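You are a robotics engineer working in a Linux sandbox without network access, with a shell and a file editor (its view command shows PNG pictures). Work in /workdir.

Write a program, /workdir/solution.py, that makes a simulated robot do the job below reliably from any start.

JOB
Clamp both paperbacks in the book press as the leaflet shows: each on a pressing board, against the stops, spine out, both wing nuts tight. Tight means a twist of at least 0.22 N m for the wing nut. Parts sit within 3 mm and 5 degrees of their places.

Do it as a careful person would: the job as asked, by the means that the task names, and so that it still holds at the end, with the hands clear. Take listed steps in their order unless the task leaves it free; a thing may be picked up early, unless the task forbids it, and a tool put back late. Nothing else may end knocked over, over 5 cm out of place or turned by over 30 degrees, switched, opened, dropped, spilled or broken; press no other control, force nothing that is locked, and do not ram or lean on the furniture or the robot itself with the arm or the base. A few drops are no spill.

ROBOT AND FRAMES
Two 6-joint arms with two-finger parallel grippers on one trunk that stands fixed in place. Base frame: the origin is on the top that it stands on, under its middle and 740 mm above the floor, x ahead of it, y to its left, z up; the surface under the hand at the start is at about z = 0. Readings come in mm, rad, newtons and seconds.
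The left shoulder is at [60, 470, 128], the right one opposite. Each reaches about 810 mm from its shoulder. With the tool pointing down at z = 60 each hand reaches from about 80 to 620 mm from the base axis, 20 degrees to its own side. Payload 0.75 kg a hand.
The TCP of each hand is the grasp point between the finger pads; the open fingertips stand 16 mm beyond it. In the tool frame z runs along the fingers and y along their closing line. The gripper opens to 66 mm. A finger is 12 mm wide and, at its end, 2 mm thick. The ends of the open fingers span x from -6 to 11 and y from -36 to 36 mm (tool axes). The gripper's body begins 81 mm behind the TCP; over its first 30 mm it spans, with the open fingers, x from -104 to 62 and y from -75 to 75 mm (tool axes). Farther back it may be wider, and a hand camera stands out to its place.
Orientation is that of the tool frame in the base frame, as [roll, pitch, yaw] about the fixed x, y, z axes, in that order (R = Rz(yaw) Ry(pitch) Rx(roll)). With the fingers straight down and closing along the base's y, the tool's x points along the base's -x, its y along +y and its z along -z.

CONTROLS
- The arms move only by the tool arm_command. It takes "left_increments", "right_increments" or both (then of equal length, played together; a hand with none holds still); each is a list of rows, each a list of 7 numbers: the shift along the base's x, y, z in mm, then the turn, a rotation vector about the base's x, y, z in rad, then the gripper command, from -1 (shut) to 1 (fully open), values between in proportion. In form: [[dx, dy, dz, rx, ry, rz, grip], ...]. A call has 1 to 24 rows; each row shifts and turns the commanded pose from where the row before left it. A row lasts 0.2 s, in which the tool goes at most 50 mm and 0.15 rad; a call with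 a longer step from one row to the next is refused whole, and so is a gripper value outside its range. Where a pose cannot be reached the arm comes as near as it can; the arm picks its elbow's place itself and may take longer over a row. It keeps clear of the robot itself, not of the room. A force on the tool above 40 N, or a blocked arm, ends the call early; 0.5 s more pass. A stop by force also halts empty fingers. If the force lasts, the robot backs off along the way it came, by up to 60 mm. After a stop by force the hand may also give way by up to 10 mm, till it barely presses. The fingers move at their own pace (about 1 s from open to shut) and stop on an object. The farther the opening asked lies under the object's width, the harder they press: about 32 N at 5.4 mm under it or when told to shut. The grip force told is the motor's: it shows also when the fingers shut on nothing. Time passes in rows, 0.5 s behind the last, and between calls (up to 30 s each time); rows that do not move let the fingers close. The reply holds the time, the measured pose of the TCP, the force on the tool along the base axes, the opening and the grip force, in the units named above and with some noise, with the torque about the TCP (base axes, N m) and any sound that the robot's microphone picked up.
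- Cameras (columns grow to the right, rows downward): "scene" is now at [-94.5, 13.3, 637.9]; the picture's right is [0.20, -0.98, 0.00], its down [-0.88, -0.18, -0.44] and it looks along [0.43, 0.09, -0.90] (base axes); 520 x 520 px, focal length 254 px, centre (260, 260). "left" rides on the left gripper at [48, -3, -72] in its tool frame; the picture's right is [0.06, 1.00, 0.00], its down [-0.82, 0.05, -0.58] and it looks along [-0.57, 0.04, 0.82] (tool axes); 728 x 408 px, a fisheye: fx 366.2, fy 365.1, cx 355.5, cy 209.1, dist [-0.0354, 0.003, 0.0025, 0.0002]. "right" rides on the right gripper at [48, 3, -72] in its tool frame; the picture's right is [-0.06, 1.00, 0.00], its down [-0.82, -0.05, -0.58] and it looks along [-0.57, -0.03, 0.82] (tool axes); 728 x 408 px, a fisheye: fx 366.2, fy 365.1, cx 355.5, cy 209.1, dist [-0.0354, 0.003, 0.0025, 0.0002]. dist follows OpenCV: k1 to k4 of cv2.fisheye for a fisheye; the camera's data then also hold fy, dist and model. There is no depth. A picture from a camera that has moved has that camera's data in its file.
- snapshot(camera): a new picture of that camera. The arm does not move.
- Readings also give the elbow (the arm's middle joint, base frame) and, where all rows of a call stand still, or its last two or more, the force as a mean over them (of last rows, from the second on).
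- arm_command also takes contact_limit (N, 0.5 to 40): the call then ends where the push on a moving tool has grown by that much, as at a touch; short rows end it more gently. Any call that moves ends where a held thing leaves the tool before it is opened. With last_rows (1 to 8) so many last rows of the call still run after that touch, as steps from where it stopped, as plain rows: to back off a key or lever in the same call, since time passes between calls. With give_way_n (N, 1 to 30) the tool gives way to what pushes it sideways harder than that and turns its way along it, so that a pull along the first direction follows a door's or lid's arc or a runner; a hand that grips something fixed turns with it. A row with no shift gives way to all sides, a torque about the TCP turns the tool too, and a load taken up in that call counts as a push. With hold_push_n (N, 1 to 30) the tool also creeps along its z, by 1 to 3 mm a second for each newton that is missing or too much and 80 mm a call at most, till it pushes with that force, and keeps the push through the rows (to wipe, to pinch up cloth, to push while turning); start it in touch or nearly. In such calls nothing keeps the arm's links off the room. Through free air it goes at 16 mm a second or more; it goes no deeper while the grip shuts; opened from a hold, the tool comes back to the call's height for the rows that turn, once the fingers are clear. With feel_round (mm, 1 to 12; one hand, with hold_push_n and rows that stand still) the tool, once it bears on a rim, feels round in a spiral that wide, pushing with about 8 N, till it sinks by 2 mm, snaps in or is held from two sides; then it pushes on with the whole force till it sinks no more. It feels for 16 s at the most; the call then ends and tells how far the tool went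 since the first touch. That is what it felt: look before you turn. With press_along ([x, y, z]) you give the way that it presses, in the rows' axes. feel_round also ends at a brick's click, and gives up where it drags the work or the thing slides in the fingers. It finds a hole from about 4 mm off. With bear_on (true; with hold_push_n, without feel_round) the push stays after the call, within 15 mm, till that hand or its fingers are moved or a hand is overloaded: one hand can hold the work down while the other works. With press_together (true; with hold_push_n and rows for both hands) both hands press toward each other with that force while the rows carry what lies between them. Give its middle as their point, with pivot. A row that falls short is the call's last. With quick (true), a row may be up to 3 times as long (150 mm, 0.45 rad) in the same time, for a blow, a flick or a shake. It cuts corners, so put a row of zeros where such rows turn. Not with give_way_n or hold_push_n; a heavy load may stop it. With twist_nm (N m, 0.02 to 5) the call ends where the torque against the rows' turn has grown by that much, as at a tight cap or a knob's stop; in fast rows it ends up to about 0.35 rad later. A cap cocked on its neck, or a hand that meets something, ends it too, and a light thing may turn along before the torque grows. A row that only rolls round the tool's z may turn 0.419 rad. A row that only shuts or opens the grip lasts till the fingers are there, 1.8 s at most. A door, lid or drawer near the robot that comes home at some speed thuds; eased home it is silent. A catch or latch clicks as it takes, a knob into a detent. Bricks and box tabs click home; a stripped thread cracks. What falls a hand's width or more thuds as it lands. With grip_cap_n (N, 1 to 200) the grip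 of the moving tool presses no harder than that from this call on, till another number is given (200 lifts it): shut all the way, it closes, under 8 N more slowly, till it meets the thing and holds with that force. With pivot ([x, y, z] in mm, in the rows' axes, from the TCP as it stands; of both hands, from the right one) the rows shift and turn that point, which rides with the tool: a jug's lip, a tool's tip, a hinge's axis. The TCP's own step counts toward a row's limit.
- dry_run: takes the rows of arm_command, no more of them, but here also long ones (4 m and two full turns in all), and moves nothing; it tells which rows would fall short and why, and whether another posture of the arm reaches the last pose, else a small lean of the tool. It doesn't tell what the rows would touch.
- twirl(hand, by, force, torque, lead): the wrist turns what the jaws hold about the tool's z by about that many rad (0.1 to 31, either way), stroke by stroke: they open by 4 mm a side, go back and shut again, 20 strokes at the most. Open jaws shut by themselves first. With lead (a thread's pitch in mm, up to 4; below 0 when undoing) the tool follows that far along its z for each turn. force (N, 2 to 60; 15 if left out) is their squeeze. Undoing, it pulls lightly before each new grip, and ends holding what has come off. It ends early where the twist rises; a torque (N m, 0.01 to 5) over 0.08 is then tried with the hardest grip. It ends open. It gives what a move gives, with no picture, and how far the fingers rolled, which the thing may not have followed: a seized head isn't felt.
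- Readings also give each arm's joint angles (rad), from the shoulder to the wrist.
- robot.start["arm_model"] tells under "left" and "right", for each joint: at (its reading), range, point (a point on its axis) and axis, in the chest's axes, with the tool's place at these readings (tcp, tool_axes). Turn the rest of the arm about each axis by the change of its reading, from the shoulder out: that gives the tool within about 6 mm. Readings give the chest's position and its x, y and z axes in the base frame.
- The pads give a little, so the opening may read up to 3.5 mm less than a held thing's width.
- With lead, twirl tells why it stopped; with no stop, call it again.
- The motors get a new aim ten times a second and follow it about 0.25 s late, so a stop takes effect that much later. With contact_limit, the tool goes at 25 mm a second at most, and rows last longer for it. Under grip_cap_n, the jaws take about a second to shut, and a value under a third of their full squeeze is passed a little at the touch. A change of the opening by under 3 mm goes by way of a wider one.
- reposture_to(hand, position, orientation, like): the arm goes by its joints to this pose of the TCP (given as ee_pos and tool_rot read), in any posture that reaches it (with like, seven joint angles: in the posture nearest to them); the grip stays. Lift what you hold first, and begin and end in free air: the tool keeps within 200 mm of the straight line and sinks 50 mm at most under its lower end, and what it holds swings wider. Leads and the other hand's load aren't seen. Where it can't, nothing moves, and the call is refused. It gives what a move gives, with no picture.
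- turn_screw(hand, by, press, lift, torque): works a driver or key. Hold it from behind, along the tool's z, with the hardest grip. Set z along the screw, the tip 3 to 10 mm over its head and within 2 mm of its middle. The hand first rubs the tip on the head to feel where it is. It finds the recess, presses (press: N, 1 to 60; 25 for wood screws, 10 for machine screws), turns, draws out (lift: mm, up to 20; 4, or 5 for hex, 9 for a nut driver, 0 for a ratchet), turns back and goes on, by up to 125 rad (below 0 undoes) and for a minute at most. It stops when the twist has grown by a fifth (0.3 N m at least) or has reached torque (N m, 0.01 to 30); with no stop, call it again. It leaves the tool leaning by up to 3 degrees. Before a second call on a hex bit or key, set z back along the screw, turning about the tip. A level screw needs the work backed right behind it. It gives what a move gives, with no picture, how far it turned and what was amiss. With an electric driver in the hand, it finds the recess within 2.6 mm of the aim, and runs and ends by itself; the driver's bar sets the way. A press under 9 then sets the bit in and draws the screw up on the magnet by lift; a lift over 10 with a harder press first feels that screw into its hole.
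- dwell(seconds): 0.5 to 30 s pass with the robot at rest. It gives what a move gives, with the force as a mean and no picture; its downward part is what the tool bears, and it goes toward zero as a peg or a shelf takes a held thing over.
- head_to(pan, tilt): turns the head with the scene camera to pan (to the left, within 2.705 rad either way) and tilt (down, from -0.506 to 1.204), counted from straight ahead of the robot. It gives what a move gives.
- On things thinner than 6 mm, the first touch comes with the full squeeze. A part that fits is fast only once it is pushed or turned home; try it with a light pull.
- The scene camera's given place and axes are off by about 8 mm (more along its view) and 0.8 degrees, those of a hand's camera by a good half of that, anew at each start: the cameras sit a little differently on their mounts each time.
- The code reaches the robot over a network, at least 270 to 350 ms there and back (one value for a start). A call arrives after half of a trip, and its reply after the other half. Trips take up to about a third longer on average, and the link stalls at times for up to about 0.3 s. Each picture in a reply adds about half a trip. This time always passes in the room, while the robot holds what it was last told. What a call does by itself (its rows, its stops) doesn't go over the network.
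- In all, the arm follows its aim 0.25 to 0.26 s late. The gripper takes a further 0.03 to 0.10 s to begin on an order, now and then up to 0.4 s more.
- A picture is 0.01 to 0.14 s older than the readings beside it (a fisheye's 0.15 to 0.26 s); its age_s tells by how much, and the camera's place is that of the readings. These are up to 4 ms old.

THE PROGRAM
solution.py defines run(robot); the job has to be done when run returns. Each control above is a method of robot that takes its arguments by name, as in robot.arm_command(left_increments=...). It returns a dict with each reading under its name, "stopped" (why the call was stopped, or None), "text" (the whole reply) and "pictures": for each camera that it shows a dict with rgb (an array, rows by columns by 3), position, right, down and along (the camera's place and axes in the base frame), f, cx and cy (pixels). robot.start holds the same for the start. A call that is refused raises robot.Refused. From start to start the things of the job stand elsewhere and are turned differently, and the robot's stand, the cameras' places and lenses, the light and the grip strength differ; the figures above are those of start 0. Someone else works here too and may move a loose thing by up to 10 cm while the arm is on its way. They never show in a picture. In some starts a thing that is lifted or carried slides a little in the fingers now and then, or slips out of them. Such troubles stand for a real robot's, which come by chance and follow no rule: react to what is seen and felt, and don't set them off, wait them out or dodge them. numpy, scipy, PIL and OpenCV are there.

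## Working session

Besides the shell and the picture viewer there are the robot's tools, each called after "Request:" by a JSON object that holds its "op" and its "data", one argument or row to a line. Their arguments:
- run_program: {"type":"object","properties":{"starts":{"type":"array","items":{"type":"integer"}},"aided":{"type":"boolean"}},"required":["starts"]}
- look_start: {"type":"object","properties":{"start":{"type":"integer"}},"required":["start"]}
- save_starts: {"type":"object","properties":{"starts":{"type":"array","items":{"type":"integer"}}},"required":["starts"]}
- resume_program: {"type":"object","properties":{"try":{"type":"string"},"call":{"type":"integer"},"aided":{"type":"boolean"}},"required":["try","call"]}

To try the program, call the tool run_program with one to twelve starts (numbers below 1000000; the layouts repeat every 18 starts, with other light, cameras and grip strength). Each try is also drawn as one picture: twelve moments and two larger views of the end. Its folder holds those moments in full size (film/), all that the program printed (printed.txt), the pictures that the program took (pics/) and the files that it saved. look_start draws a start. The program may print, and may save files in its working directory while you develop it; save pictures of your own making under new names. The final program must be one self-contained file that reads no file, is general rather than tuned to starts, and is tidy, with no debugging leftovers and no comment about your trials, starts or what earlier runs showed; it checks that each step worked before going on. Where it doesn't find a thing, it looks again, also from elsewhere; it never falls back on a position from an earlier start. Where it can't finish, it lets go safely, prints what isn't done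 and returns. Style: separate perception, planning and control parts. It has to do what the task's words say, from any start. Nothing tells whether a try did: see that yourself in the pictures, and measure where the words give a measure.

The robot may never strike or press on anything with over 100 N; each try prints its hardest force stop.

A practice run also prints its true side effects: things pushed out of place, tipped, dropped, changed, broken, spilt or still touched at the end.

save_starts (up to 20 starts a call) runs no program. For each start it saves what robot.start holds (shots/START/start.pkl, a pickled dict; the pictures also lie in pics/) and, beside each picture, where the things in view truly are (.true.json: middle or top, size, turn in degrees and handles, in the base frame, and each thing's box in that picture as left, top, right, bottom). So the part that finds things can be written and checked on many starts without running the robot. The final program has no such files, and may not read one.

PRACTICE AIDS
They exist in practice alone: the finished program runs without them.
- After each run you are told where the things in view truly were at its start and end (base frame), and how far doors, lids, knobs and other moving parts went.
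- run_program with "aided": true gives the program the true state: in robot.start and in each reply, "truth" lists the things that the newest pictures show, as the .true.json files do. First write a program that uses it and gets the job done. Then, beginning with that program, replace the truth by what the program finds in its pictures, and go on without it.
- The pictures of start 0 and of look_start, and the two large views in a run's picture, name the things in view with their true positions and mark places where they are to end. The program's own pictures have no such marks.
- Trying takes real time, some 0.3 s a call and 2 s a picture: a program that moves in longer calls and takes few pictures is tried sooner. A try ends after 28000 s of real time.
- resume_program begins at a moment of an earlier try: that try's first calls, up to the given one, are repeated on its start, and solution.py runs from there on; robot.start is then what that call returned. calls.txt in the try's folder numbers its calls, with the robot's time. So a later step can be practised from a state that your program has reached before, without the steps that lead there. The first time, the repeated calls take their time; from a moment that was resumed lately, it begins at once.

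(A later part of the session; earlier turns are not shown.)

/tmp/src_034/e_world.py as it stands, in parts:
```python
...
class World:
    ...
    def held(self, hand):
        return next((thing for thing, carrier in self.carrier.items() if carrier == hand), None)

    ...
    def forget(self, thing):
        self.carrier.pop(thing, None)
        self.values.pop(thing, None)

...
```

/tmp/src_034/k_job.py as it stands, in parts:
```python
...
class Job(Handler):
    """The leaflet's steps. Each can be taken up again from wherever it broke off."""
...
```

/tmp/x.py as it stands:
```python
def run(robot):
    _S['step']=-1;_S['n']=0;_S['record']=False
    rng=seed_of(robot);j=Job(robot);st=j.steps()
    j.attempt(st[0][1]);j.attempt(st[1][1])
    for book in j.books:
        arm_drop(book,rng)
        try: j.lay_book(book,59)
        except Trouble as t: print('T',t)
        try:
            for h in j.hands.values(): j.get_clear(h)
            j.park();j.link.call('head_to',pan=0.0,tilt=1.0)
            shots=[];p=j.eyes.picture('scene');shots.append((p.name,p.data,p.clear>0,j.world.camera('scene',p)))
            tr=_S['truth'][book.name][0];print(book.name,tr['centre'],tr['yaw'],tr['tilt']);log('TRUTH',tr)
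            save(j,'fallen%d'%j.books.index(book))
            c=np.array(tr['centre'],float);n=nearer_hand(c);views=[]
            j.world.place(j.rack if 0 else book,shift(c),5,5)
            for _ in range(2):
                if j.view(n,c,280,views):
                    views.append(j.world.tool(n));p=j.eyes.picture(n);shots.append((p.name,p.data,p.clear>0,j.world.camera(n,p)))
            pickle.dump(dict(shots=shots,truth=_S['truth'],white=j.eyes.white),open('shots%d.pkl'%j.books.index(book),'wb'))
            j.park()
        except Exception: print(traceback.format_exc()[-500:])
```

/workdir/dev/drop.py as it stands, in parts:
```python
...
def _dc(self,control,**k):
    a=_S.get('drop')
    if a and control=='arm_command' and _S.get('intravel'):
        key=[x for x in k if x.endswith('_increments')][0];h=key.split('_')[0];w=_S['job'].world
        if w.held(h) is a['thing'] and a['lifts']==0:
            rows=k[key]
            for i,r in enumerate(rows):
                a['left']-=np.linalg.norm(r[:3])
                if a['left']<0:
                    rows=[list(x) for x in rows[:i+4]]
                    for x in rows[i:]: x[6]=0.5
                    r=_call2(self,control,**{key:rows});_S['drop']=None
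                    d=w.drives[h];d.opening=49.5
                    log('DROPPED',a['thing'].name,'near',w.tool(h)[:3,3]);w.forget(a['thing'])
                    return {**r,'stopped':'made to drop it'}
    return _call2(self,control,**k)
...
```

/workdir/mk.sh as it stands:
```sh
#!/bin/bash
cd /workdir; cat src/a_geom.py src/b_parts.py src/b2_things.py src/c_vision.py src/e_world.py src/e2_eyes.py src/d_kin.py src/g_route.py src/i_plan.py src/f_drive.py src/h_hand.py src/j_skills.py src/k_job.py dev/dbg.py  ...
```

Request:
{"op": "run_program", "data": {
  "starts": [0,1,2,3,5,6,8,9,12,13,15,17],
  "aided": true
}}

```text
start 0: the program crashed; ended at 238 s after 83 calls; force stops 0; side effects: none; picture: runs/035_start0/film.png
truly, at the start (base frame, mm): press base middle [178.0, 136.0, 67.0], turned -178.0 degrees; pressing board middle [237.0, 388.0, 27.0], turned -94.0 degrees; green paperback middle [348.0, -121.0, 61.0], turned -93.0 degrees; pressing board middle [355.0, 379.0, 27.0], turned -94.0 degrees; pink paperback middle [345.0, -176.0, 61.0], turned -93.0 degrees; press platen middle [201.0, -199.0, 43.0], turned -93.0 degrees; wing nut middle [300.0, -273.0, 20.0], turned 11.0 degrees; wing nut middle [396.0, -305.0, 20.0], turned -133.0 degrees; press parts holder middle [289.0, -204.0, 15.0], turned -93.0 degrees; book press leaflet middle [556.0, -6.0, 133.0], turned -93.0 degrees; chalk packet middle [630.0, -385.0, 70.0], turned -93.0 degrees; eraser packet middle [630.0, -385.0, 42.0], turned -88.0 degrees; staple packet middle [630.0, -385.0, 14.0], turned -91.0 degrees; book pocket packet middle [610.0, -505.0, 85.0], turned -88.0 degrees; board rest middle [296.0, 384.0, 11.0], turned -94.0 degrees; carbon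 paper packet middle [610.0, -505.0, 51.0], turned -91.0 degrees
truly, at the end (base frame, mm): press base middle [178.0, 136.0, 67.0], turned -178.0 degrees; pressing board middle [237.0, 388.0, 27.0], turned -94.0 degrees; green paperback middle [329.0, -5.0, 14.0], turned 105.0 degrees; pressing board middle [177.0, 137.0, 55.0], turned 2.0 degrees; pink paperback middle [345.0, -176.0, 61.0], turned -93.0 degrees; press platen middle [201.0, -199.0, 43.0], turned -93.0 degrees; wing nut middle [300.0, -273.0, 20.0], turned 11.0 degrees; wing nut middle [396.0, -305.0, 20.0], turned -133.0 degrees; press parts holder middle [289.0, -204.0, 15.0], turned -93.0 degrees; book press leaflet middle [556.0, -6.0, 133.0], turned -93.0 degrees; board rest middle [296.0, 384.0, 11.0], turned -94.0 degrees; drawing pin packet middle [630.0, 525.0, 70.0], turned -91.0 degrees; price tag packet middle [610.0, 645.0, 85.0], turned -86.0 degrees
Traceback (most recent call last):
  File "solution.py", line 2547, in run
    try: j.lay_book(book,59)
         ~~~~~~~~~~^^^^^^^^^
  File "solution.py", line 2097, in lay_book
    hand, pose = self.fetch(book, lambda: book_stops(self.world.pose(self.press), book, height))
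                 ~~~~~~~~~~^^^^^^^^^^^^^^^^^^^^^^^^^^^^^^^^^^^^^^^^^^^^^^^^^^^^^^^^^^^^^^^^^^^^^
  File "solution.py", line 1852, in fetch
    self.set_down(hand, leg.stop.poses[0])
    ~~~~~~~~~~~~~^^^^^^^^^^^^^^^^^^^^^^^^^
  File "solution.py", line 1947, in set_down
    hand.travel(hand.holding_at(shift(40 * Z) @ pose))
    ~~~~~~~~~~~^^^^^^^^^^^^^^^^^^^^^^^^^^^^^^^^^^^^^^^
  File "solution.py", line 2529, in _t2
    try: return _tr(self,goal)
                ~~~^^^^^^^^^^^
  File "solution.py", line 1661, in travel
    self.go([row for leg in legs for row in self.paced(leg, 24.0 if self.world.held(self.name) else 34.0)], rest=2)
    ~~~~~~~^^^^^^^^^^^^^^^^^^^^^^^^^^^^^^^^^^^^^^^^^^^^^^^^^^^^^^^^^^^^^^^^^^^^^^^^^^^^^^^^^^^^^^^^^^^^^^^^^^^^^^^^
  File "solution.py", line 1652, in go
    self.world.doubt(load, spread((0.8, 0.2, 0.8), (0.4, 2, 0.4), inverse(self.world.values[load])))
                                                                          ~~~~~~~~~~~~~~~~~^^^^^^
KeyError: <<run_path>.Thing object at 0x7f1365983bd0>

start 1: the program crashed; ended at 242 s after 86 calls; force stops 0; side effects: none; picture: runs/035_start1/film.png
truly, at the start (base frame, mm): press base middle [214.0, 77.0, 67.0], turned -13.0 degrees; pressing board middle [273.0, 468.0, 27.0], turned -107.0 degrees; green paperback middle [410.0, -85.0, 61.0], turned -90.0 degrees; pressing board middle [386.0, 434.0, 27.0], turned -107.0 degrees; pink paperback middle [410.0, -140.0, 61.0], turned -90.0 degrees; press platen middle [267.0, -170.0, 43.0], turned -90.0 degrees; wing nut middle [372.0, -249.0, 20.0], turned 60.0 degrees; wing nut middle [459.0, -239.0, 20.0], turned -152.0 degrees; press parts holder middle [355.0, -170.0, 15.0], turned -90.0 degrees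; book press leaflet middle [622.0, 133.0, 133.0], turned -91.0 degrees; chalk packet middle [680.0, -335.0, 70.0], turned -93.0 degrees; eraser packet middle [680.0, -335.0, 42.0], turned -88.0 degrees; staple packet middle [680.0, -335.0, 14.0], turned -91.0 degrees; book pocket packet middle [660.0, -455.0, 85.0], turned -88.0 degrees; carbon paper packet middle [660.0, -455.0, 51.0], turned -91.0 degrees; board rest middle [329.0, 451.0, 11.0], turned -107.0 degrees
truly, at the end (base frame, mm): press base middle [214.0, 77.0, 67.0], turned -13.0 degrees; pressing board middle [273.0, 468.0, 27.0], turned -107.0 degrees; green paperback middle [124.0, -105.0, 10.0], turned 172.0 degrees; pressing board middle [215.0, 77.0, 55.0], turned -13.0 degrees; pink paperback middle [410.0, -140.0, 61.0], turned -90.0 degrees; press platen middle [267.0, -170.0, 43.0], turned -90.0 degrees; wing nut middle [372.0, -249.0, 20.0], turned 60.0 degrees; wing nut middle [459.0, -239.0, 20.0], turned -152.0 degrees; press parts holder middle [355.0, -170.0, 15.0], turned -90.0 degrees; board rest middle [329.0, 451.0, 11.0], turned -107.0 degrees
Traceback (most recent call last):
  File "solution.py", line 2547, in run
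    try: j.lay_book(book,59)
         ~~~~~~~~~~^^^^^^^^^
  File "solution.py", line 2100, in lay_book
    hand.travel(self.on_press(hand, shift(35 * Z) @ tilted @ shift(-70 * Y)))
    ~~~~~~~~~~~^^^^^^^^^^^^^^^^^^^^^^^^^^^^^^^^^^^^^^^^^^^^^^^^^^^^^^^^^^^^^^
  File "solution.py", line 2529, in _t2
    try: return _tr(self,goal)
                ~~~^^^^^^^^^^^
  File "solution.py", line 1661, in travel
    self.go([row for leg in legs for row in self.paced(leg, 24.0 if self.world.held(self.name) else 34.0)], rest=2)
    ~~~~~~~^^^^^^^^^^^^^^^^^^^^^^^^^^^^^^^^^^^^^^^^^^^^^^^^^^^^^^^^^^^^^^^^^^^^^^^^^^^^^^^^^^^^^^^^^^^^^^^^^^^^^^^^
  File "solution.py", line 1652, in go
    self.world.doubt(load, spread((0.8, 0.2, 0.8), (0.4, 2, 0.4), inverse(self.world.values[load])))
                                                                          ~~~~~~~~~~~~~~~~~^^^^^^
KeyError: <<run_path>.Thing object at 0x7f448595bbd0>

start 2: the program crashed; ended at 344 s after 137 calls; force stops 0; side effects: none; picture: runs/035_start2/film.png
truly, at the start (base frame, mm): press base middle [314.0, 143.0, 67.0], turned 16.0 degrees; pressing board middle [314.0, 445.0, 27.0], turned -90.0 degrees; green paperback middle [408.0, -69.0, 61.0], turned -90.0 degrees; pressing board middle [432.0, 445.0, 27.0], turned -90.0 degrees; pink paperback middle [409.0, -124.0, 61.0], turned -90.0 degrees; press platen middle [176.0, -183.0, 26.0], turned 97.0 degrees; wing nut middle [393.0, -184.0, 20.0], turned 78.0 degrees; wing nut middle [488.0, -191.0, 20.0], turned -136.0 degrees; press parts holder middle [354.0, -154.0, 15.0], turned -89.0 degrees; book press leaflet middle [619.0, 101.0, 133.0], turned -91.0 degrees
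truly, at the end (base frame, mm): press base middle [314.0, 143.0, 67.0], turned 16.0 degrees; pressing board middle [314.0, 445.0, 27.0], turned -90.0 degrees; green paperback middle [318.0, 120.0, 69.0], turned -76.0 degrees; pressing board middle [313.0, 143.0, 55.0], turned 16.0 degrees; pink paperback middle [345.0, -233.0, 26.0], turned 88.0 degrees; press platen middle [176.0, -183.0, 26.0], turned 97.0 degrees; wing nut middle [394.0, -198.0, 24.0], turned 63.0 degrees; wing nut middle [488.0, -191.0, 20.0], turned -136.0 degrees; press parts holder middle [355.0, -154.0, 15.0], turned -89.0 degrees; board rest middle [373.0, 445.0, 11.0], turned -90.0 degrees; chalk packet middle [680.0, -335.0, 70.0], turned -93.0 degrees
green paperback [318.0, 120.0, 69.0] -76.0 90
Traceback (most recent call last):
  File "solution.py", line 2547, in run
    try: j.lay_book(book,59)
         ~~~~~~~~~~^^^^^^^^^
  File "solution.py", line 2100, in lay_book
    hand.travel(self.on_press(hand, shift(35 * Z) @ tilted @ shift(-70 * Y)))
    ~~~~~~~~~~~^^^^^^^^^^^^^^^^^^^^^^^^^^^^^^^^^^^^^^^^^^^^^^^^^^^^^^^^^^^^^^
  File "solution.py", line 2529, in _t2
    try: return _tr(self,goal)
                ~~~^^^^^^^^^^^
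  File "solution.py", line 1661, in travel
    self.go([row for leg in legs for row in self.paced(leg, 24.0 if self.world.held(self.name) else 34.0)], rest=2)
    ~~~~~~~^^^^^^^^^^^^^^^^^^^^^^^^^^^^^^^^^^^^^^^^^^^^^^^^^^^^^^^^^^^^^^^^^^^^^^^^^^^^^^^^^^^^^^^^^^^^^^^^^^^^^^^^
  File "solution.py", line 1652, in go
    self.world.doubt(load, spread((0.8, 0.2, 0.8), (0.4, 2, 0.4), inverse(self.world.values[load])))
                                                                          ~~~~~~~~~~~~~~~~~^^^^^^
KeyError: <<run_path>.Thing object at 0x7fd8ba36fce0>

start 3: the program crashed; ended at 270 s after 97 calls; force stops 0; side effects: none; picture: runs/035_start3/film.png
truly, at the start (base frame, mm): press base middle [295.0, 63.0, 67.0], turned -177.0 degrees; pressing board middle [296.0, 401.0, 27.0], turned -102.0 degrees; green paperback middle [400.0, -92.0, 61.0], turned -93.0 degrees; pressing board middle [411.0, 377.0, 27.0], turned -102.0 degrees; pink paperback middle [397.0, -147.0, 61.0], turned -93.0 degrees; press platen middle [253.0, -170.0, 43.0], turned -93.0 degrees; wing nut middle [339.0, -272.0, 20.0], turned 91.0 degrees; wing nut middle [571.0, -229.0, 12.0], turned -12.0 degrees; press parts holder middle [341.0, -174.0, 15.0], turned -93.0 degrees; book press leaflet middle [612.0, 102.0, 133.0], turned -91.0 degrees; board rest middle [354.0, 389.0, 11.0], turned -102.0 degrees; chalk packet middle [680.0, -335.0, 70.0], turned -93.0 degrees; eraser packet middle [680.0, -335.0, 42.0], turned -88.0 degrees; book pocket packet middle [660.0, -455.0, 85.0], turned -88.0 degrees; staple packet middle [680.0, -335.0, 14.0], turned -91.0 degrees; carbon paper packet middle [660.0, -455.0, 51.0], turned -91.0 degrees
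truly, at the end (base frame, mm): press base middle [295.0, 63.0, 67.0], turned -177.0 degrees; pressing board middle [296.0, 401.0, 27.0], turned -102.0 degrees; green paperback middle [401.0, -50.0, 38.0], turned 87.0 degrees; pressing board middle [296.0, 63.0, 55.0], turned 3.0 degrees; pink paperback middle [397.0, -147.0, 61.0], turned -93.0 degrees; press platen middle [253.0, -171.0, 43.0], turned -93.0 degrees; wing nut middle [338.0, -273.0, 20.0], turned 90.0 degrees; wing nut middle [571.0, -229.0, 12.0], turned -12.0 degrees; press parts holder middle [341.0, -175.0, 15.0], turned -93.0 degrees; board rest middle [354.0, 389.0, 11.0], turned -102.0 degrees; book press leaflet middle [612.0, 102.0, 133.0], turned -91.0 degrees; chalk packet middle [680.0, -335.0, 70.0], turned -93.0 degrees
Traceback (most recent call last):
  File "solution.py", line 2547, in run
    try: j.lay_book(book,59)
         ~~~~~~~~~~^^^^^^^^^
  File "solution.py", line 2097, in lay_book
    hand, pose = self.fetch(book, lambda: book_stops(self.world.pose(self.press), book, height))
                 ~~~~~~~~~~^^^^^^^^^^^^^^^^^^^^^^^^^^^^^^^^^^^^^^^^^^^^^^^^^^^^^^^^^^^^^^^^^^^^^
  File "solution.py", line 1852, in fetch
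    self.set_down(hand, leg.stop.poses[0])
    ~~~~~~~~~~~~~^^^^^^^^^^^^^^^^^^^^^^^^^
  File "solution.py", line 1947, in set_down
    hand.travel(hand.holding_at(shift(40 * Z) @ pose))
    ~~~~~~~~~~~^^^^^^^^^^^^^^^^^^^^^^^^^^^^^^^^^^^^^^^
  File "solution.py", line 2529, in _t2
    try: return _tr(self,goal)
                ~~~^^^^^^^^^^^
  File "solution.py", line 1661, in travel
    self.go([row for leg in legs for row in self.paced(leg, 24.0 if self.world.held(self.name) else 34.0)], rest=2)
    ~~~~~~~^^^^^^^^^^^^^^^^^^^^^^^^^^^^^^^^^^^^^^^^^^^^^^^^^^^^^^^^^^^^^^^^^^^^^^^^^^^^^^^^^^^^^^^^^^^^^^^^^^^^^^^^
  File "solution.py", line 1652, in go
    self.world.doubt(load, spread((0.8, 0.2, 0.8), (0.4, 2, 0.4), inverse(self.world.values[load])))
                                                                          ~~~~~~~~~~~~~~~~~^^^^^^
KeyError: <<run_path>.Thing object at 0x7f7545b83bd0>

start 5: the program crashed; ended at 291 s after 108 calls; force stops 0; side effects: none; picture: runs/035_start5/film.png
truly, at the start (base frame, mm): press base middle [365.0, 19.0, 67.0], turned -169.0 degrees; pressing board middle [268.0, 424.0, 27.0], turned -116.0 degrees; green paperback middle [410.0, -135.0, 61.0], turned -90.0 degrees; pressing board middle [373.0, 372.0, 27.0], turned -116.0 degrees; pink paperback middle [410.0, -190.0, 61.0], turned -90.0 degrees; press platen middle [267.0, -220.0, 43.0], turned -90.0 degrees; wing nut middle [370.0, -323.0, 20.0], turned 33.0 degrees; wing nut middle [547.0, -304.0, 12.0], turned -75.0 degrees; press parts holder middle [355.0, -220.0, 15.0], turned -90.0 degrees; book press leaflet middle [614.0, 57.0, 133.0], turned -90.0 degrees; book pocket packet middle [660.0, -505.0, 85.0], turned -88.0 degrees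; chalk packet middle [680.0, -385.0, 70.0], turned -93.0 degrees; eraser packet middle [680.0, -385.0, 42.0], turned -88.0 degrees; carbon paper packet middle [660.0, -505.0, 51.0], turned -91.0 degrees; staple packet middle [680.0, -385.0, 14.0], turned -91.0 degrees; receipt slip packet middle [660.0, -505.0, 17.0], turned -86.0 degrees
truly, at the end (base frame, mm): press base middle [365.0, 19.0, 67.0], turned -169.0 degrees; pressing board middle [366.0, 20.0, 55.0], turned 11.0 degrees; green paperback middle [234.0, 112.0, 37.0], turned 101.0 degrees; pressing board middle [373.0, 372.0, 27.0], turned -116.0 degrees; pink paperback middle [410.0, -190.0, 61.0], turned -90.0 degrees; press platen middle [267.0, -220.0, 43.0], turned -90.0 degrees; wing nut middle [370.0, -323.0, 20.0], turned 33.0 degrees; wing nut middle [547.0, -304.0, 12.0], turned -75.0 degrees; board rest middle [320.0, 398.0, 11.0], turned -116.0 degrees; press parts holder middle [355.0, -220.0, 15.0], turned -90.0 degrees
Traceback (most recent call last):
  File "solution.py", line 2547, in run
    try: j.lay_book(book,59)
         ~~~~~~~~~~^^^^^^^^^
  File "solution.py", line 2100, in lay_book
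    hand.travel(self.on_press(hand, shift(35 * Z) @ tilted @ shift(-70 * Y)))
    ~~~~~~~~~~~^^^^^^^^^^^^^^^^^^^^^^^^^^^^^^^^^^^^^^^^^^^^^^^^^^^^^^^^^^^^^^
  File "solution.py", line 2529, in _t2
    try: return _tr(self,goal)
                ~~~^^^^^^^^^^^
  File "solution.py", line 1661, in travel
    self.go([row for leg in legs for row in self.paced(leg, 24.0 if self.world.held(self.name) else 34.0)], rest=2)
    ~~~~~~~^^^^^^^^^^^^^^^^^^^^^^^^^^^^^^^^^^^^^^^^^^^^^^^^^^^^^^^^^^^^^^^^^^^^^^^^^^^^^^^^^^^^^^^^^^^^^^^^^^^^^^^^
  File "solution.py", line 1652, in go
    self.world.doubt(load, spread((0.8, 0.2, 0.8), (0.4, 2, 0.4), inverse(self.world.values[load])))
                                                                          ~~~~~~~~~~~~~~~~~^^^^^^
KeyError: <<run_path>.Thing object at 0x7fe780d6bbd0>

start 6: the program crashed; ended at 247 s after 91 calls; force stops 0; side effects: none; picture: runs/035_start6/film.png
truly, at the start (base frame, mm): press base middle [236.0, 24.0, 67.0], turned -110.0 degrees; pressing board middle [252.0, 336.0, 27.0], turned -91.0 degrees; green paperback middle [409.0, -184.0, 61.0], turned -90.0 degrees; pressing board middle [370.0, 334.0, 27.0], turned -91.0 degrees; pink paperback middle [408.0, -239.0, 61.0], turned -90.0 degrees; press platen middle [265.0, -269.0, 43.0], turned -90.0 degrees; wing nut middle [368.0, -329.0, 20.0], turned -90.0 degrees; wing nut middle [431.0, -313.0, 20.0], turned 0.0 degrees; board rest middle [311.0, 335.0, 11.0], turned -91.0 degrees; drawing pin packet middle [680.0, 475.0, 70.0], turned -91.0 degrees; price tag packet middle [660.0, 595.0, 85.0], turned -86.0 degrees; paper clip packet middle [680.0, 475.0, 42.0], turned -86.0 degrees; index card packet middle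 [660.0, 595.0, 51.0], turned -93.0 degrees; rubber band packet middle [680.0, 475.0, 14.0], turned -93.0 degrees; envelope packet middle [660.0, 595.0, 17.0], turned -88.0 degrees; press parts holder middle [353.0, -269.0, 15.0], turned -90.0 degrees
truly, at the end (base frame, mm): press base middle [236.0, 24.0, 67.0], turned -110.0 degrees; pressing board middle [236.0, 23.0, 55.0], turned -110.0 degrees; green paperback middle [346.0, -199.0, 86.0], turned -108.0 degrees; pressing board middle [370.0, 334.0, 27.0], turned -91.0 degrees; pink paperback middle [408.0, -242.0, 61.0], turned -90.0 degrees; press platen middle [265.0, -269.0, 43.0], turned -90.0 degrees; wing nut middle [368.0, -329.0, 20.0], turned -90.0 degrees; wing nut middle [431.0, -313.0, 20.0], turned 0.0 degrees; press parts holder middle [353.0, -269.0, 15.0], turned -90.0 degrees; board rest middle [311.0, 335.0, 11.0], turned -91.0 degrees
Traceback (most recent call last):
  File "solution.py", line 2547, in run
    try: j.lay_book(book,59)
         ~~~~~~~~~~^^^^^^^^^
  File "solution.py", line 2097, in lay_book
    hand, pose = self.fetch(book, lambda: book_stops(self.world.pose(self.press), book, height))
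                 ~~~~~~~~~~^^^^^^^^^^^^^^^^^^^^^^^^^^^^^^^^^^^^^^^^^^^^^^^^^^^^^^^^^^^^^^^^^^^^^
  File "solution.py", line 1852, in fetch
    self.set_down(hand, leg.stop.poses[0])
    ~~~~~~~~~~~~~^^^^^^^^^^^^^^^^^^^^^^^^^
  File "solution.py", line 1947, in set_down
    hand.travel(hand.holding_at(shift(40 * Z) @ pose))
    ~~~~~~~~~~~^^^^^^^^^^^^^^^^^^^^^^^^^^^^^^^^^^^^^^^
  File "solution.py", line 2529, in _t2
    try: return _tr(self,goal)
                ~~~^^^^^^^^^^^
  File "solution.py", line 1661, in travel
    self.go([row for leg in legs for row in self.paced(leg, 24.0 if self.world.held(self.name) else 34.0)], rest=2)
    ~~~~~~~^^^^^^^^^^^^^^^^^^^^^^^^^^^^^^^^^^^^^^^^^^^^^^^^^^^^^^^^^^^^^^^^^^^^^^^^^^^^^^^^^^^^^^^^^^^^^^^^^^^^^^^^
  File "solution.py", line 1652, in go
    self.world.doubt(load, spread((0.8, 0.2, 0.8), (0.4, 2, 0.4), inverse(self.world.values[load])))
                                                                          ~~~~~~~~~~~~~~~~~^^^^^^
KeyError: <<run_path>.Thing object at 0x7f051ef87bd0>

start 8: the program crashed; ended at 230 s after 83 calls; force stops 0; side effects: none; picture: runs/035_start8/film.png
truly, at the start (base frame, mm): press base middle [352.0, 106.0, 67.0], turned 137.0 degrees; pressing board middle [260.0, 453.0, 27.0], turned -101.0 degrees; green paperback middle [410.0, -85.0, 61.0], turned -90.0 degrees; pressing board middle [375.0, 430.0, 27.0], turned -101.0 degrees; pink paperback middle [410.0, -140.0, 61.0], turned -90.0 degrees; press platen middle [267.0, -170.0, 43.0], turned -90.0 degrees; wing nut middle [356.0, -257.0, 20.0], turned 19.0 degrees; wing nut middle [474.0, -252.0, 20.0], turned -36.0 degrees; press parts holder middle [355.0, -170.0, 15.0], turned -90.0 degrees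; book press leaflet middle [627.0, 114.0, 133.0], turned -91.0 degrees; board rest middle [318.0, 441.0, 11.0], turned -101.0 degrees
truly, at the end (base frame, mm): press base middle [352.0, 106.0, 67.0], turned 137.0 degrees; pressing board middle [260.0, 453.0, 27.0], turned -101.0 degrees; green paperback middle [399.0, -47.0, 51.0], turned -90.0 degrees; pressing board middle [352.0, 107.0, 55.0], turned -43.0 degrees; pink paperback middle [410.0, -140.0, 61.0], turned -90.0 degrees; press platen middle [267.0, -170.0, 43.0], turned -90.0 degrees; wing nut middle [356.0, -257.0, 20.0], turned 19.0 degrees; wing nut middle [474.0, -252.0, 20.0], turned -36.0 degrees; press parts holder middle [355.0, -170.0, 15.0], turned -90.0 degrees; board rest middle [318.0, 441.0, 11.0], turned -101.0 degrees; book press leaflet middle [627.0, 114.0, 133.0], turned -91.0 degrees; chalk packet middle [680.0, -335.0, 70.0], turned -93.0 degrees
Traceback (most recent call last):
  File "solution.py", line 2547, in run
    try: j.lay_book(book,59)
         ~~~~~~~~~~^^^^^^^^^
  File "solution.py", line 2097, in lay_book
    hand, pose = self.fetch(book, lambda: book_stops(self.world.pose(self.press), book, height))
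                 ~~~~~~~~~~^^^^^^^^^^^^^^^^^^^^^^^^^^^^^^^^^^^^^^^^^^^^^^^^^^^^^^^^^^^^^^^^^^^^^
  File "solution.py", line 1852, in fetch
    self.set_down(hand, leg.stop.poses[0])
    ~~~~~~~~~~~~~^^^^^^^^^^^^^^^^^^^^^^^^^
  File "solution.py", line 1947, in set_down
    hand.travel(hand.holding_at(shift(40 * Z) @ pose))
    ~~~~~~~~~~~^^^^^^^^^^^^^^^^^^^^^^^^^^^^^^^^^^^^^^^
  File "solution.py", line 2529, in _t2
    try: return _tr(self,goal)
                ~~~^^^^^^^^^^^
  File "solution.py", line 1661, in travel
    self.go([row for leg in legs for row in self.paced(leg, 24.0 if self.world.held(self.name) else 34.0)], rest=2)
    ~~~~~~~^^^^^^^^^^^^^^^^^^^^^^^^^^^^^^^^^^^^^^^^^^^^^^^^^^^^^^^^^^^^^^^^^^^^^^^^^^^^^^^^^^^^^^^^^^^^^^^^^^^^^^^^
  File "solution.py", line 1652, in go
    self.world.doubt(load, spread((0.8, 0.2, 0.8), (0.4, 2, 0.4), inverse(self.world.values[load])))
                                                                          ~~~~~~~~~~~~~~~~~^^^^^^
KeyError: <<run_path>.Thing object at 0x7f6a5b967bd0>

start 9: the program crashed; ended at 228 s after 83 calls; force stops 0; side effects: none; picture: runs/035_start9/film.png
truly, at the start (base frame, mm): press base middle [327.0, 36.0, 67.0], turned -121.0 degrees; pressing board middle [220.0, 325.0, 27.0], turned -85.0 degrees; green paperback middle [410.0, -185.0, 61.0], turned -90.0 degrees; pressing board middle [338.0, 336.0, 27.0], turned -85.0 degrees; pink paperback middle [410.0, -240.0, 61.0], turned -90.0 degrees; press platen middle [173.0, -245.0, 26.0], turned -101.0 degrees; wing nut middle [387.0, -373.0, 20.0], turned 136.0 degrees; wing nut middle [495.0, -334.0, 20.0], turned -56.0 degrees; press parts holder middle [356.0, -270.0, 15.0], turned -90.0 degrees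; board rest middle [279.0, 330.0, 11.0], turned -85.0 degrees
truly, at the end (base frame, mm): press base middle [327.0, 36.0, 67.0], turned -121.0 degrees; pressing board middle [327.0, 37.0, 55.0], turned 59.0 degrees; green paperback middle [381.0, -185.0, 61.0], turned -91.0 degrees; pressing board middle [338.0, 336.0, 27.0], turned -85.0 degrees; pink paperback middle [410.0, -240.0, 61.0], turned -90.0 degrees; press platen middle [173.0, -245.0, 26.0], turned -101.0 degrees; wing nut middle [387.0, -373.0, 20.0], turned 136.0 degrees; wing nut middle [495.0, -334.0, 20.0], turned -56.0 degrees; press parts holder middle [356.0, -270.0, 15.0], turned -90.0 degrees; board rest middle [279.0, 330.0, 11.0], turned -85.0 degrees
Traceback (most recent call last):
  File "solution.py", line 2547, in run
    try: j.lay_book(book,59)
         ~~~~~~~~~~^^^^^^^^^
  File "solution.py", line 2100, in lay_book
    hand.travel(self.on_press(hand, shift(35 * Z) @ tilted @ shift(-70 * Y)))
    ~~~~~~~~~~~^^^^^^^^^^^^^^^^^^^^^^^^^^^^^^^^^^^^^^^^^^^^^^^^^^^^^^^^^^^^^^
  File "solution.py", line 2529, in _t2
    try: return _tr(self,goal)
                ~~~^^^^^^^^^^^
  File "solution.py", line 1661, in travel
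    self.go([row for leg in legs for row in self.paced(leg, 24.0 if self.world.held(self.name) else 34.0)], rest=2)
    ~~~~~~~^^^^^^^^^^^^^^^^^^^^^^^^^^^^^^^^^^^^^^^^^^^^^^^^^^^^^^^^^^^^^^^^^^^^^^^^^^^^^^^^^^^^^^^^^^^^^^^^^^^^^^^^
  File "solution.py", line 1652, in go
    self.world.doubt(load, spread((0.8, 0.2, 0.8), (0.4, 2, 0.4), inverse(self.world.values[load])))
                                                                          ~~~~~~~~~~~~~~~~~^^^^^^
KeyError: <<run_path>.Thing object at 0x7f567117bbd0>

start 12: the program crashed; ended at 327 s after 127 calls; force stops 0; side effects: none; picture: runs/035_start12/film.png
truly, at the start (base frame, mm): press base middle [326.0, 95.0, 67.0], turned -175.0 degrees; pressing board middle [232.0, 408.0, 27.0], turned -94.0 degrees; green paperback middle [401.0, -68.0, 61.0], turned -90.0 degrees; pressing board middle [349.0, 399.0, 27.0], turned -94.0 degrees; pink paperback middle [402.0, -123.0, 61.0], turned -90.0 degrees; press platen middle [137.0, -147.0, 21.0], turned -77.0 degrees; wing nut middle [379.0, -242.0, 20.0], turned -114.0 degrees; wing nut middle [479.0, -245.0, 20.0], turned -146.0 degrees; press parts holder middle [347.0, -153.0, 15.0], turned -90.0 degrees; book press leaflet middle [608.0, 183.0, 133.0], turned -89.0 degrees; board rest middle [290.0, 403.0, 11.0], turned -94.0 degrees
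truly, at the end (base frame, mm): press base middle [326.0, 95.0, 67.0], turned -175.0 degrees; pressing board middle [327.0, 95.0, 55.0], turned -175.0 degrees; green paperback middle [117.0, 155.0, 10.0], turned 140.0 degrees; pressing board middle [349.0, 399.0, 27.0], turned -94.0 degrees; pink paperback middle [401.0, -124.0, 61.0], turned -90.0 degrees; press platen middle [137.0, -147.0, 21.0], turned -77.0 degrees; wing nut middle [378.0, -243.0, 20.0], turned -114.0 degrees; wing nut middle [479.0, -246.0, 20.0], turned -146.0 degrees; board rest middle [291.0, 403.0, 11.0], turned -94.0 degrees; press parts holder middle [347.0, -154.0, 15.0], turned -90.0 degrees; book press leaflet middle [608.0, 183.0, 133.0], turned -89.0 degrees
Trouble: the left hand was stopped in row 15 (left hand): the held thing left the tool; the commanded pose is now the measured one.
Traceback (most recent call last):
  File "solution.py", line 2547, in run
    try: j.lay_book(book,59)
         ~~~~~~~~~~^^^^^^^^^
  File "solution.py", line 2100, in lay_book
    hand.travel(self.on_press(hand, shift(35 * Z) @ tilted @ shift(-70 * Y)))
    ~~~~~~~~~~~^^^^^^^^^^^^^^^^^^^^^^^^^^^^^^^^^^^^^^^^^^^^^^^^^^^^^^^^^^^^^^
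  File "solution.py", line 2529, in _t2
    try: return _tr(self,goal)
                ~~~^^^^^^^^^^^
  File "solution.py", line 1661, in travel
    self.go([row for leg in legs for row in self.paced(leg, 24.0 if self.world.held(self.name) else 34.0)], rest=2)
    ~~~~~~~^^^^^^^^^^^^^^^^^^^^^^^^^^^^^^^^^^^^^^^^^^^^^^^^^^^^^^^^^^^^^^^^^^^^^^^^^^^^^^^^^^^^^^^^^^^^^^^^^^^^^^^^
  File "solution.py", line 1652, in go
    self.world.doubt(load, spread((0.8, 0.2, 0.8), (0.4, 2, 0.4), inverse(self.world.values[load])))
                                                                          ~~~~~~~~~~~~~~~~~^^^^^^
KeyError: <<run_path>.Thing object at 0x7f1953583bd0>

start 13: the program crashed; ended at 252 s after 95 calls; force stops 0; side effects: none; picture: runs/035_start13/film.png
truly, at the start (base frame, mm): press base middle [262.0, 148.0, 67.0], turned 37.0 degrees; pressing board middle [302.0, 459.0, 27.0], turned -103.0 degrees; green paperback middle [410.0, -85.0, 61.0], turned -90.0 degrees; pressing board middle [417.0, 432.0, 27.0], turned -103.0 degrees; pink paperback middle [410.0, -140.0, 61.0], turned -90.0 degrees; press platen middle [267.0, -170.0, 43.0], turned -90.0 degrees; wing nut middle [369.0, -201.0, 20.0], turned -105.0 degrees; wing nut middle [519.0, -219.0, 7.0], turned 66.0 degrees; press parts holder middle [355.0, -170.0, 15.0], turned -90.0 degrees; book press leaflet middle [629.0, 164.0, 133.0], turned -89.0 degrees; chalk packet middle [680.0, -335.0, 70.0], turned -93.0 degrees; eraser packet middle [680.0, -335.0, 42.0], turned -88.0 degrees; staple packet middle [680.0, -335.0, 14.0], turned -91.0 degrees; book pocket packet middle [660.0, -455.0, 85.0], turned -88.0 degrees; carbon paper packet middle [660.0, -455.0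, 51.0], turned -91.0 degrees; board rest middle [359.0, 445.0, 11.0], turned -103.0 degrees
truly, at the end (base frame, mm): press base middle [262.0, 148.0, 67.0], turned 37.0 degrees; pressing board middle [302.0, 459.0, 27.0], turned -103.0 degrees; green paperback middle [373.0, 51.0, 10.0], turned -52.0 degrees; pressing board middle [263.0, 148.0, 55.0], turned 37.0 degrees; pink paperback middle [410.0, -140.0, 61.0], turned -90.0 degrees; press platen middle [267.0, -170.0, 43.0], turned -90.0 degrees; wing nut middle [369.0, -201.0, 20.0], turned -105.0 degrees; press parts holder middle [355.0, -170.0, 15.0], turned -90.0 degrees; board rest middle [359.0, 445.0, 11.0], turned -103.0 degrees; book press leaflet middle [629.0, 164.0, 133.0], turned -89.0 degrees
Traceback (most recent call last):
  File "solution.py", line 2547, in run
    try: j.lay_book(book,59)
         ~~~~~~~~~~^^^^^^^^^
  File "solution.py", line 2100, in lay_book
    hand.travel(self.on_press(hand, shift(35 * Z) @ tilted @ shift(-70 * Y)))
    ~~~~~~~~~~~^^^^^^^^^^^^^^^^^^^^^^^^^^^^^^^^^^^^^^^^^^^^^^^^^^^^^^^^^^^^^^
  File "solution.py", line 2529, in _t2
    try: return _tr(self,goal)
                ~~~^^^^^^^^^^^
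  File "solution.py", line 1661, in travel
    self.go([row for leg in legs for row in self.paced(leg, 24.0 if self.world.held(self.name) else 34.0)], rest=2)
    ~~~~~~~^^^^^^^^^^^^^^^^^^^^^^^^^^^^^^^^^^^^^^^^^^^^^^^^^^^^^^^^^^^^^^^^^^^^^^^^^^^^^^^^^^^^^^^^^^^^^^^^^^^^^^^^
  File "solution.py", line 1652, in go
    self.world.doubt(load, spread((0.8, 0.2, 0.8), (0.4, 2, 0.4), inverse(self.world.values[load])))
                                                                          ~~~~~~~~~~~~~~~~~^^^^^^
KeyError: <<run_path>.Thing object at 0x7f41b2d6bbd0>

start 15: the program crashed; ended at 256 s after 94 calls; force stops 0; side effects: none; picture: runs/035_start15/film.png
truly, at the start (base frame, mm): press base middle [229.0, 105.0, 67.0], turned 28.0 degrees; pressing board middle [277.0, 433.0, 27.0], turned -76.0 degrees; green paperback middle [410.0, -85.0, 61.0], turned -90.0 degrees; pressing board middle [392.0, 461.0, 27.0], turned -76.0 degrees; pink paperback middle [410.0, -140.0, 61.0], turned -90.0 degrees; press platen middle [267.0, -170.0, 43.0], turned -90.0 degrees; wing nut middle [355.0, -204.0, 20.0], turned 68.0 degrees; wing nut middle [477.0, -198.0, 20.0], turned 35.0 degrees; book press leaflet middle [612.0, 133.0, 133.0], turned -90.0 degrees; press parts holder middle [355.0, -170.0, 15.0], turned -90.0 degrees; board rest middle [334.0, 447.0, 11.0], turned -76.0 degrees
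truly, at the end (base frame, mm): press base middle [229.0, 105.0, 67.0], turned 28.0 degrees; pressing board middle [277.0, 433.0, 27.0], turned -76.0 degrees; green paperback middle [382.0, -27.0, 27.0], turned 90.0 degrees; pressing board middle [228.0, 105.0, 55.0], turned -153.0 degrees; pink paperback middle [410.0, -140.0, 61.0], turned -90.0 degrees; press platen middle [266.0, -170.0, 43.0], turned -89.0 degrees; wing nut middle [355.0, -204.0, 20.0], turned 68.0 degrees; wing nut middle [477.0, -198.0, 20.0], turned 35.0 degrees; press parts holder middle [355.0, -170.0, 15.0], turned -90.0 degrees; board rest middle [334.0, 447.0, 11.0], turned -76.0 degrees; book press leaflet middle [612.0, 133.0, 133.0], turned -90.0 degrees; chalk packet middle [680.0, -335.0, 70.0], turned -93.0 degrees; eraser packet middle [680.0, -335.0, 42.0], turned -88.0 degrees
Traceback (most recent call last):
  File "solution.py", line 2547, in run
    try: j.lay_book(book,59)
         ~~~~~~~~~~^^^^^^^^^
  File "solution.py", line 2100, in lay_book
    hand.travel(self.on_press(hand, shift(35 * Z) @ tilted @ shift(-70 * Y)))
    ~~~~~~~~~~~^^^^^^^^^^^^^^^^^^^^^^^^^^^^^^^^^^^^^^^^^^^^^^^^^^^^^^^^^^^^^^
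  File "solution.py", line 2529, in _t2
    try: return _tr(self,goal)
                ~~~^^^^^^^^^^^
  File "solution.py", line 1661, in travel
    self.go([row for leg in legs for row in self.paced(leg, 24.0 if self.world.held(self.name) else 34.0)], rest=2)
    ~~~~~~~^^^^^^^^^^^^^^^^^^^^^^^^^^^^^^^^^^^^^^^^^^^^^^^^^^^^^^^^^^^^^^^^^^^^^^^^^^^^^^^^^^^^^^^^^^^^^^^^^^^^^^^^
  File "solution.py", line 1652, in go
    self.world.doubt(load, spread((0.8, 0.2, 0.8), (0.4, 2, 0.4), inverse(self.world.values[load])))
                                                                          ~~~~~~~~~~~~~~~~~^^^^^^
KeyError: <<run_path>.Thing object at 0x7ff3e577bbd0>

start 17: the program crashed; ended at 232 s after 84 calls; force stops 0; side effects: none; picture: runs/035_start17/film.png
truly, at the start (base frame, mm): press base middle [361.0, 16.0, 67.0], turned -10.0 degrees; pressing board middle [277.0, 266.0, 27.0], turned -57.0 degrees; green paperback middle [410.0, -135.0, 61.0], turned -90.0 degrees; pressing board middle [376.0, 330.0, 27.0], turned -57.0 degrees; pink paperback middle [410.0, -190.0, 61.0], turned -90.0 degrees; press platen middle [267.0, -220.0, 43.0], turned -90.0 degrees; wing nut middle [370.0, -280.0, 20.0], turned -90.0 degrees; wing nut middle [484.0, -269.0, 20.0], turned -136.0 degrees; press parts holder middle [355.0, -220.0, 15.0], turned -90.0 degrees; book press leaflet middle [621.0, 43.0, 133.0], turned -88.0 degrees; board rest middle [326.0, 298.0, 11.0], turned -57.0 degrees; chalk packet middle [680.0, -385.0, 70.0], turned -93.0 degrees; eraser packet middle [680.0, -385.0, 42.0], turned -88.0 degrees; book pocket packet middle [660.0, -505.0, 85.0], turned -88.0 degrees; staple packet middle [680.0, -385.0, 14.0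], turned -91.0 degrees; carbon paper packet middle [660.0, -505.0, 51.0], turned -91.0 degrees
truly, at the end (base frame, mm): press base middle [361.0, 16.0, 67.0], turned -10.0 degrees; pressing board middle [361.0, 16.0, 55.0], turned -10.0 degrees; green paperback middle [413.0, -135.0, 61.0], turned -90.0 degrees; pressing board middle [376.0, 330.0, 27.0], turned -57.0 degrees; pink paperback middle [410.0, -190.0, 61.0], turned -90.0 degrees; press platen middle [267.0, -220.0, 43.0], turned -90.0 degrees; wing nut middle [370.0, -280.0, 20.0], turned -90.0 degrees; wing nut middle [484.0, -269.0, 20.0], turned -136.0 degrees; press parts holder middle [355.0, -220.0, 15.0], turned -90.0 degrees; book press leaflet middle [621.0, 43.0, 133.0], turned -88.0 degrees; board rest middle [326.0, 298.0, 11.0], turned -57.0 degrees; chalk packet middle [680.0, -385.0, 70.0], turned -93.0 degrees; eraser packet middle [680.0, -385.0, 42.0], turned -88.0 degrees; staple packet middle [680.0, -385.0, 14.0], turned -91.0 degrees
Traceback (most recent call last):
  File "solution.py", line 2547, in run
    try: j.lay_book(book,59)
         ~~~~~~~~~~^^^^^^^^^
  File "solution.py", line 2100, in lay_book
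    hand.travel(self.on_press(hand, shift(35 * Z) @ tilted @ shift(-70 * Y)))
    ~~~~~~~~~~~^^^^^^^^^^^^^^^^^^^^^^^^^^^^^^^^^^^^^^^^^^^^^^^^^^^^^^^^^^^^^^
  File "solution.py", line 2529, in _t2
    try: return _tr(self,goal)
                ~~~^^^^^^^^^^^
  File "solution.py", line 1661, in travel
    self.go([row for leg in legs for row in self.paced(leg, 24.0 if self.world.held(self.name) else 34.0)], rest=2)
    ~~~~~~~^^^^^^^^^^^^^^^^^^^^^^^^^^^^^^^^^^^^^^^^^^^^^^^^^^^^^^^^^^^^^^^^^^^^^^^^^^^^^^^^^^^^^^^^^^^^^^^^^^^^^^^^
  File "solution.py", line 1652, in go
    self.world.doubt(load, spread((0.8, 0.2, 0.8), (0.4, 2, 0.4), inverse(self.world.values[load])))
                                                                          ~~~~~~~~~~~~~~~~~^^^^^^
KeyError: <<run_path>.Thing object at 0x7f6542783bd0>
```

```bash
cd /workdir; ls runs/035_start0/film | tail -4; python - <<'EOF'
import cv2,glob,numpy as np
ims=[]
for s in (0,1,2,3,5,6,8,12,13,15):
    fs=sorted(glob.glob(f'/workdir/runs/035_start{s}/film/*scene*.png')) or sorted(glob.glob(f'/workdir/runs/035_start{s}/film/*.png'))
    im=cv2.imread(f'/workdir/runs/035_start{s}/film.png')[600:1000,120:520]
    f=[x for x in fs if cv2.imread(x).shape[0]==520][-1]
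    im=cv2.imread(f)[150:350,160:440];im=cv2.resize(im,None,fx=1.7,fy=1.7,interpolation=cv2.INTER_CUBIC);cv2.putText(im,str(s),(5,20),0,.7,(0,255,255),2);ims.append(im)
ims+= [ims[0]*0]*2
cv2.imwrite('/tmp/m.png',np.vstack([np.hstack(ims[i:i+3]) for i in range(0,12,3)]))
EOF
```

```text
08_157s.png
09_190s.png
10_201s.png
11_238s.pngTraceback (most recent call last):
  File "<stdin>", line 6, in <module>
IndexError: list index out of range
```

View /tmp/m.png

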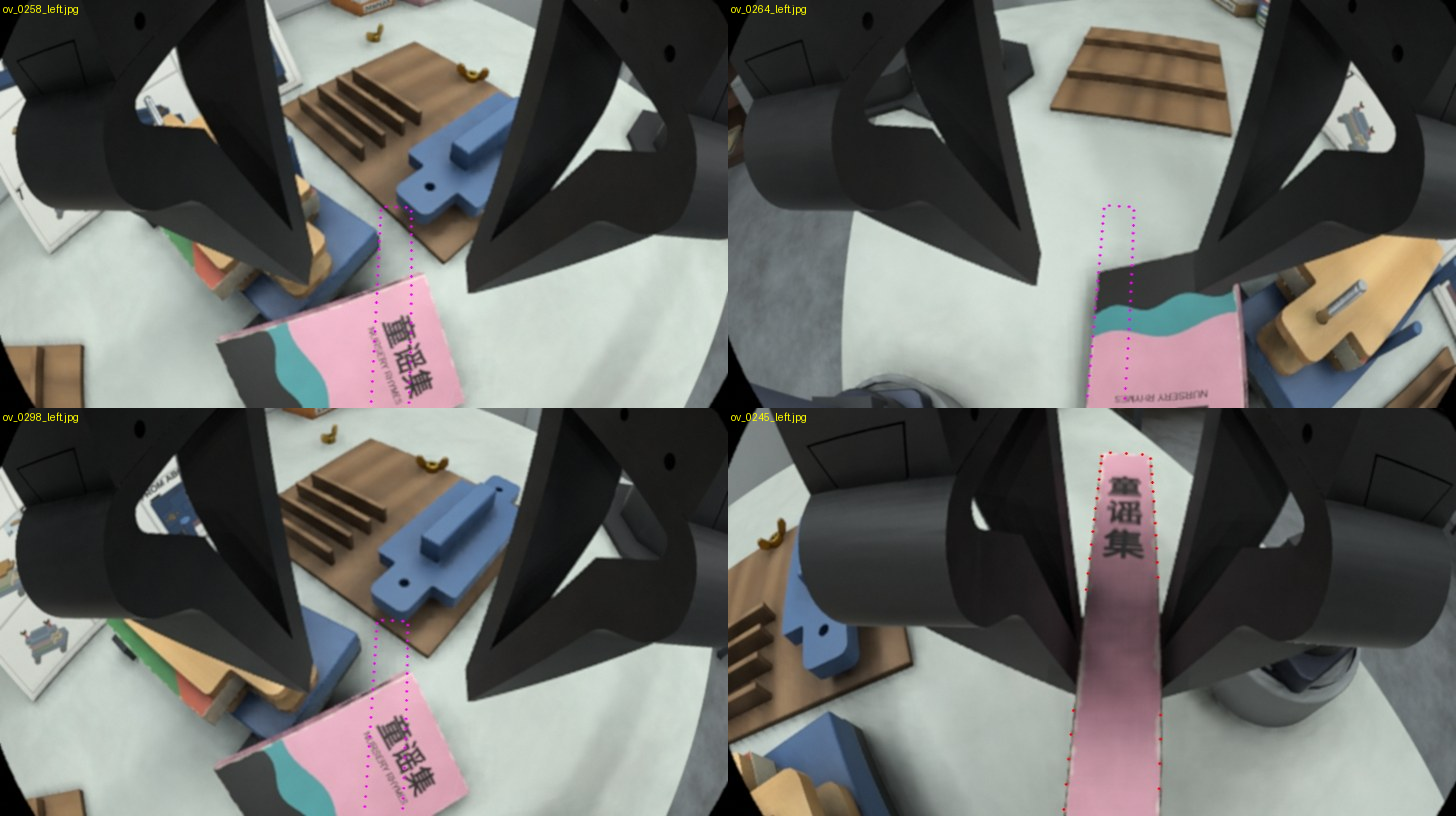

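```bash
cd /workdir && sed -i "s/;w.forget(a\['thing'\])/;_S['dropped']=a['thing']/" dev/drop.py && cat >> dev/drop.py <<'EOF'
_gc=Job.get_clear
def _g2(j,hand):
    t=_S.get('dropped')
    if t is not None and j.world.held(hand.name) is t: j.world.forget(t);_S['dropped']=None
    return _gc(j,hand)
Job.get_clear=_g2
EOF
sed -i "s/arm_drop(book,rng)/arm_drop(book,rng,90,330)/" /tmp/x.py; ./mk.sh dev/drop.py /tmp/x.py
```

```text
(no output)
```

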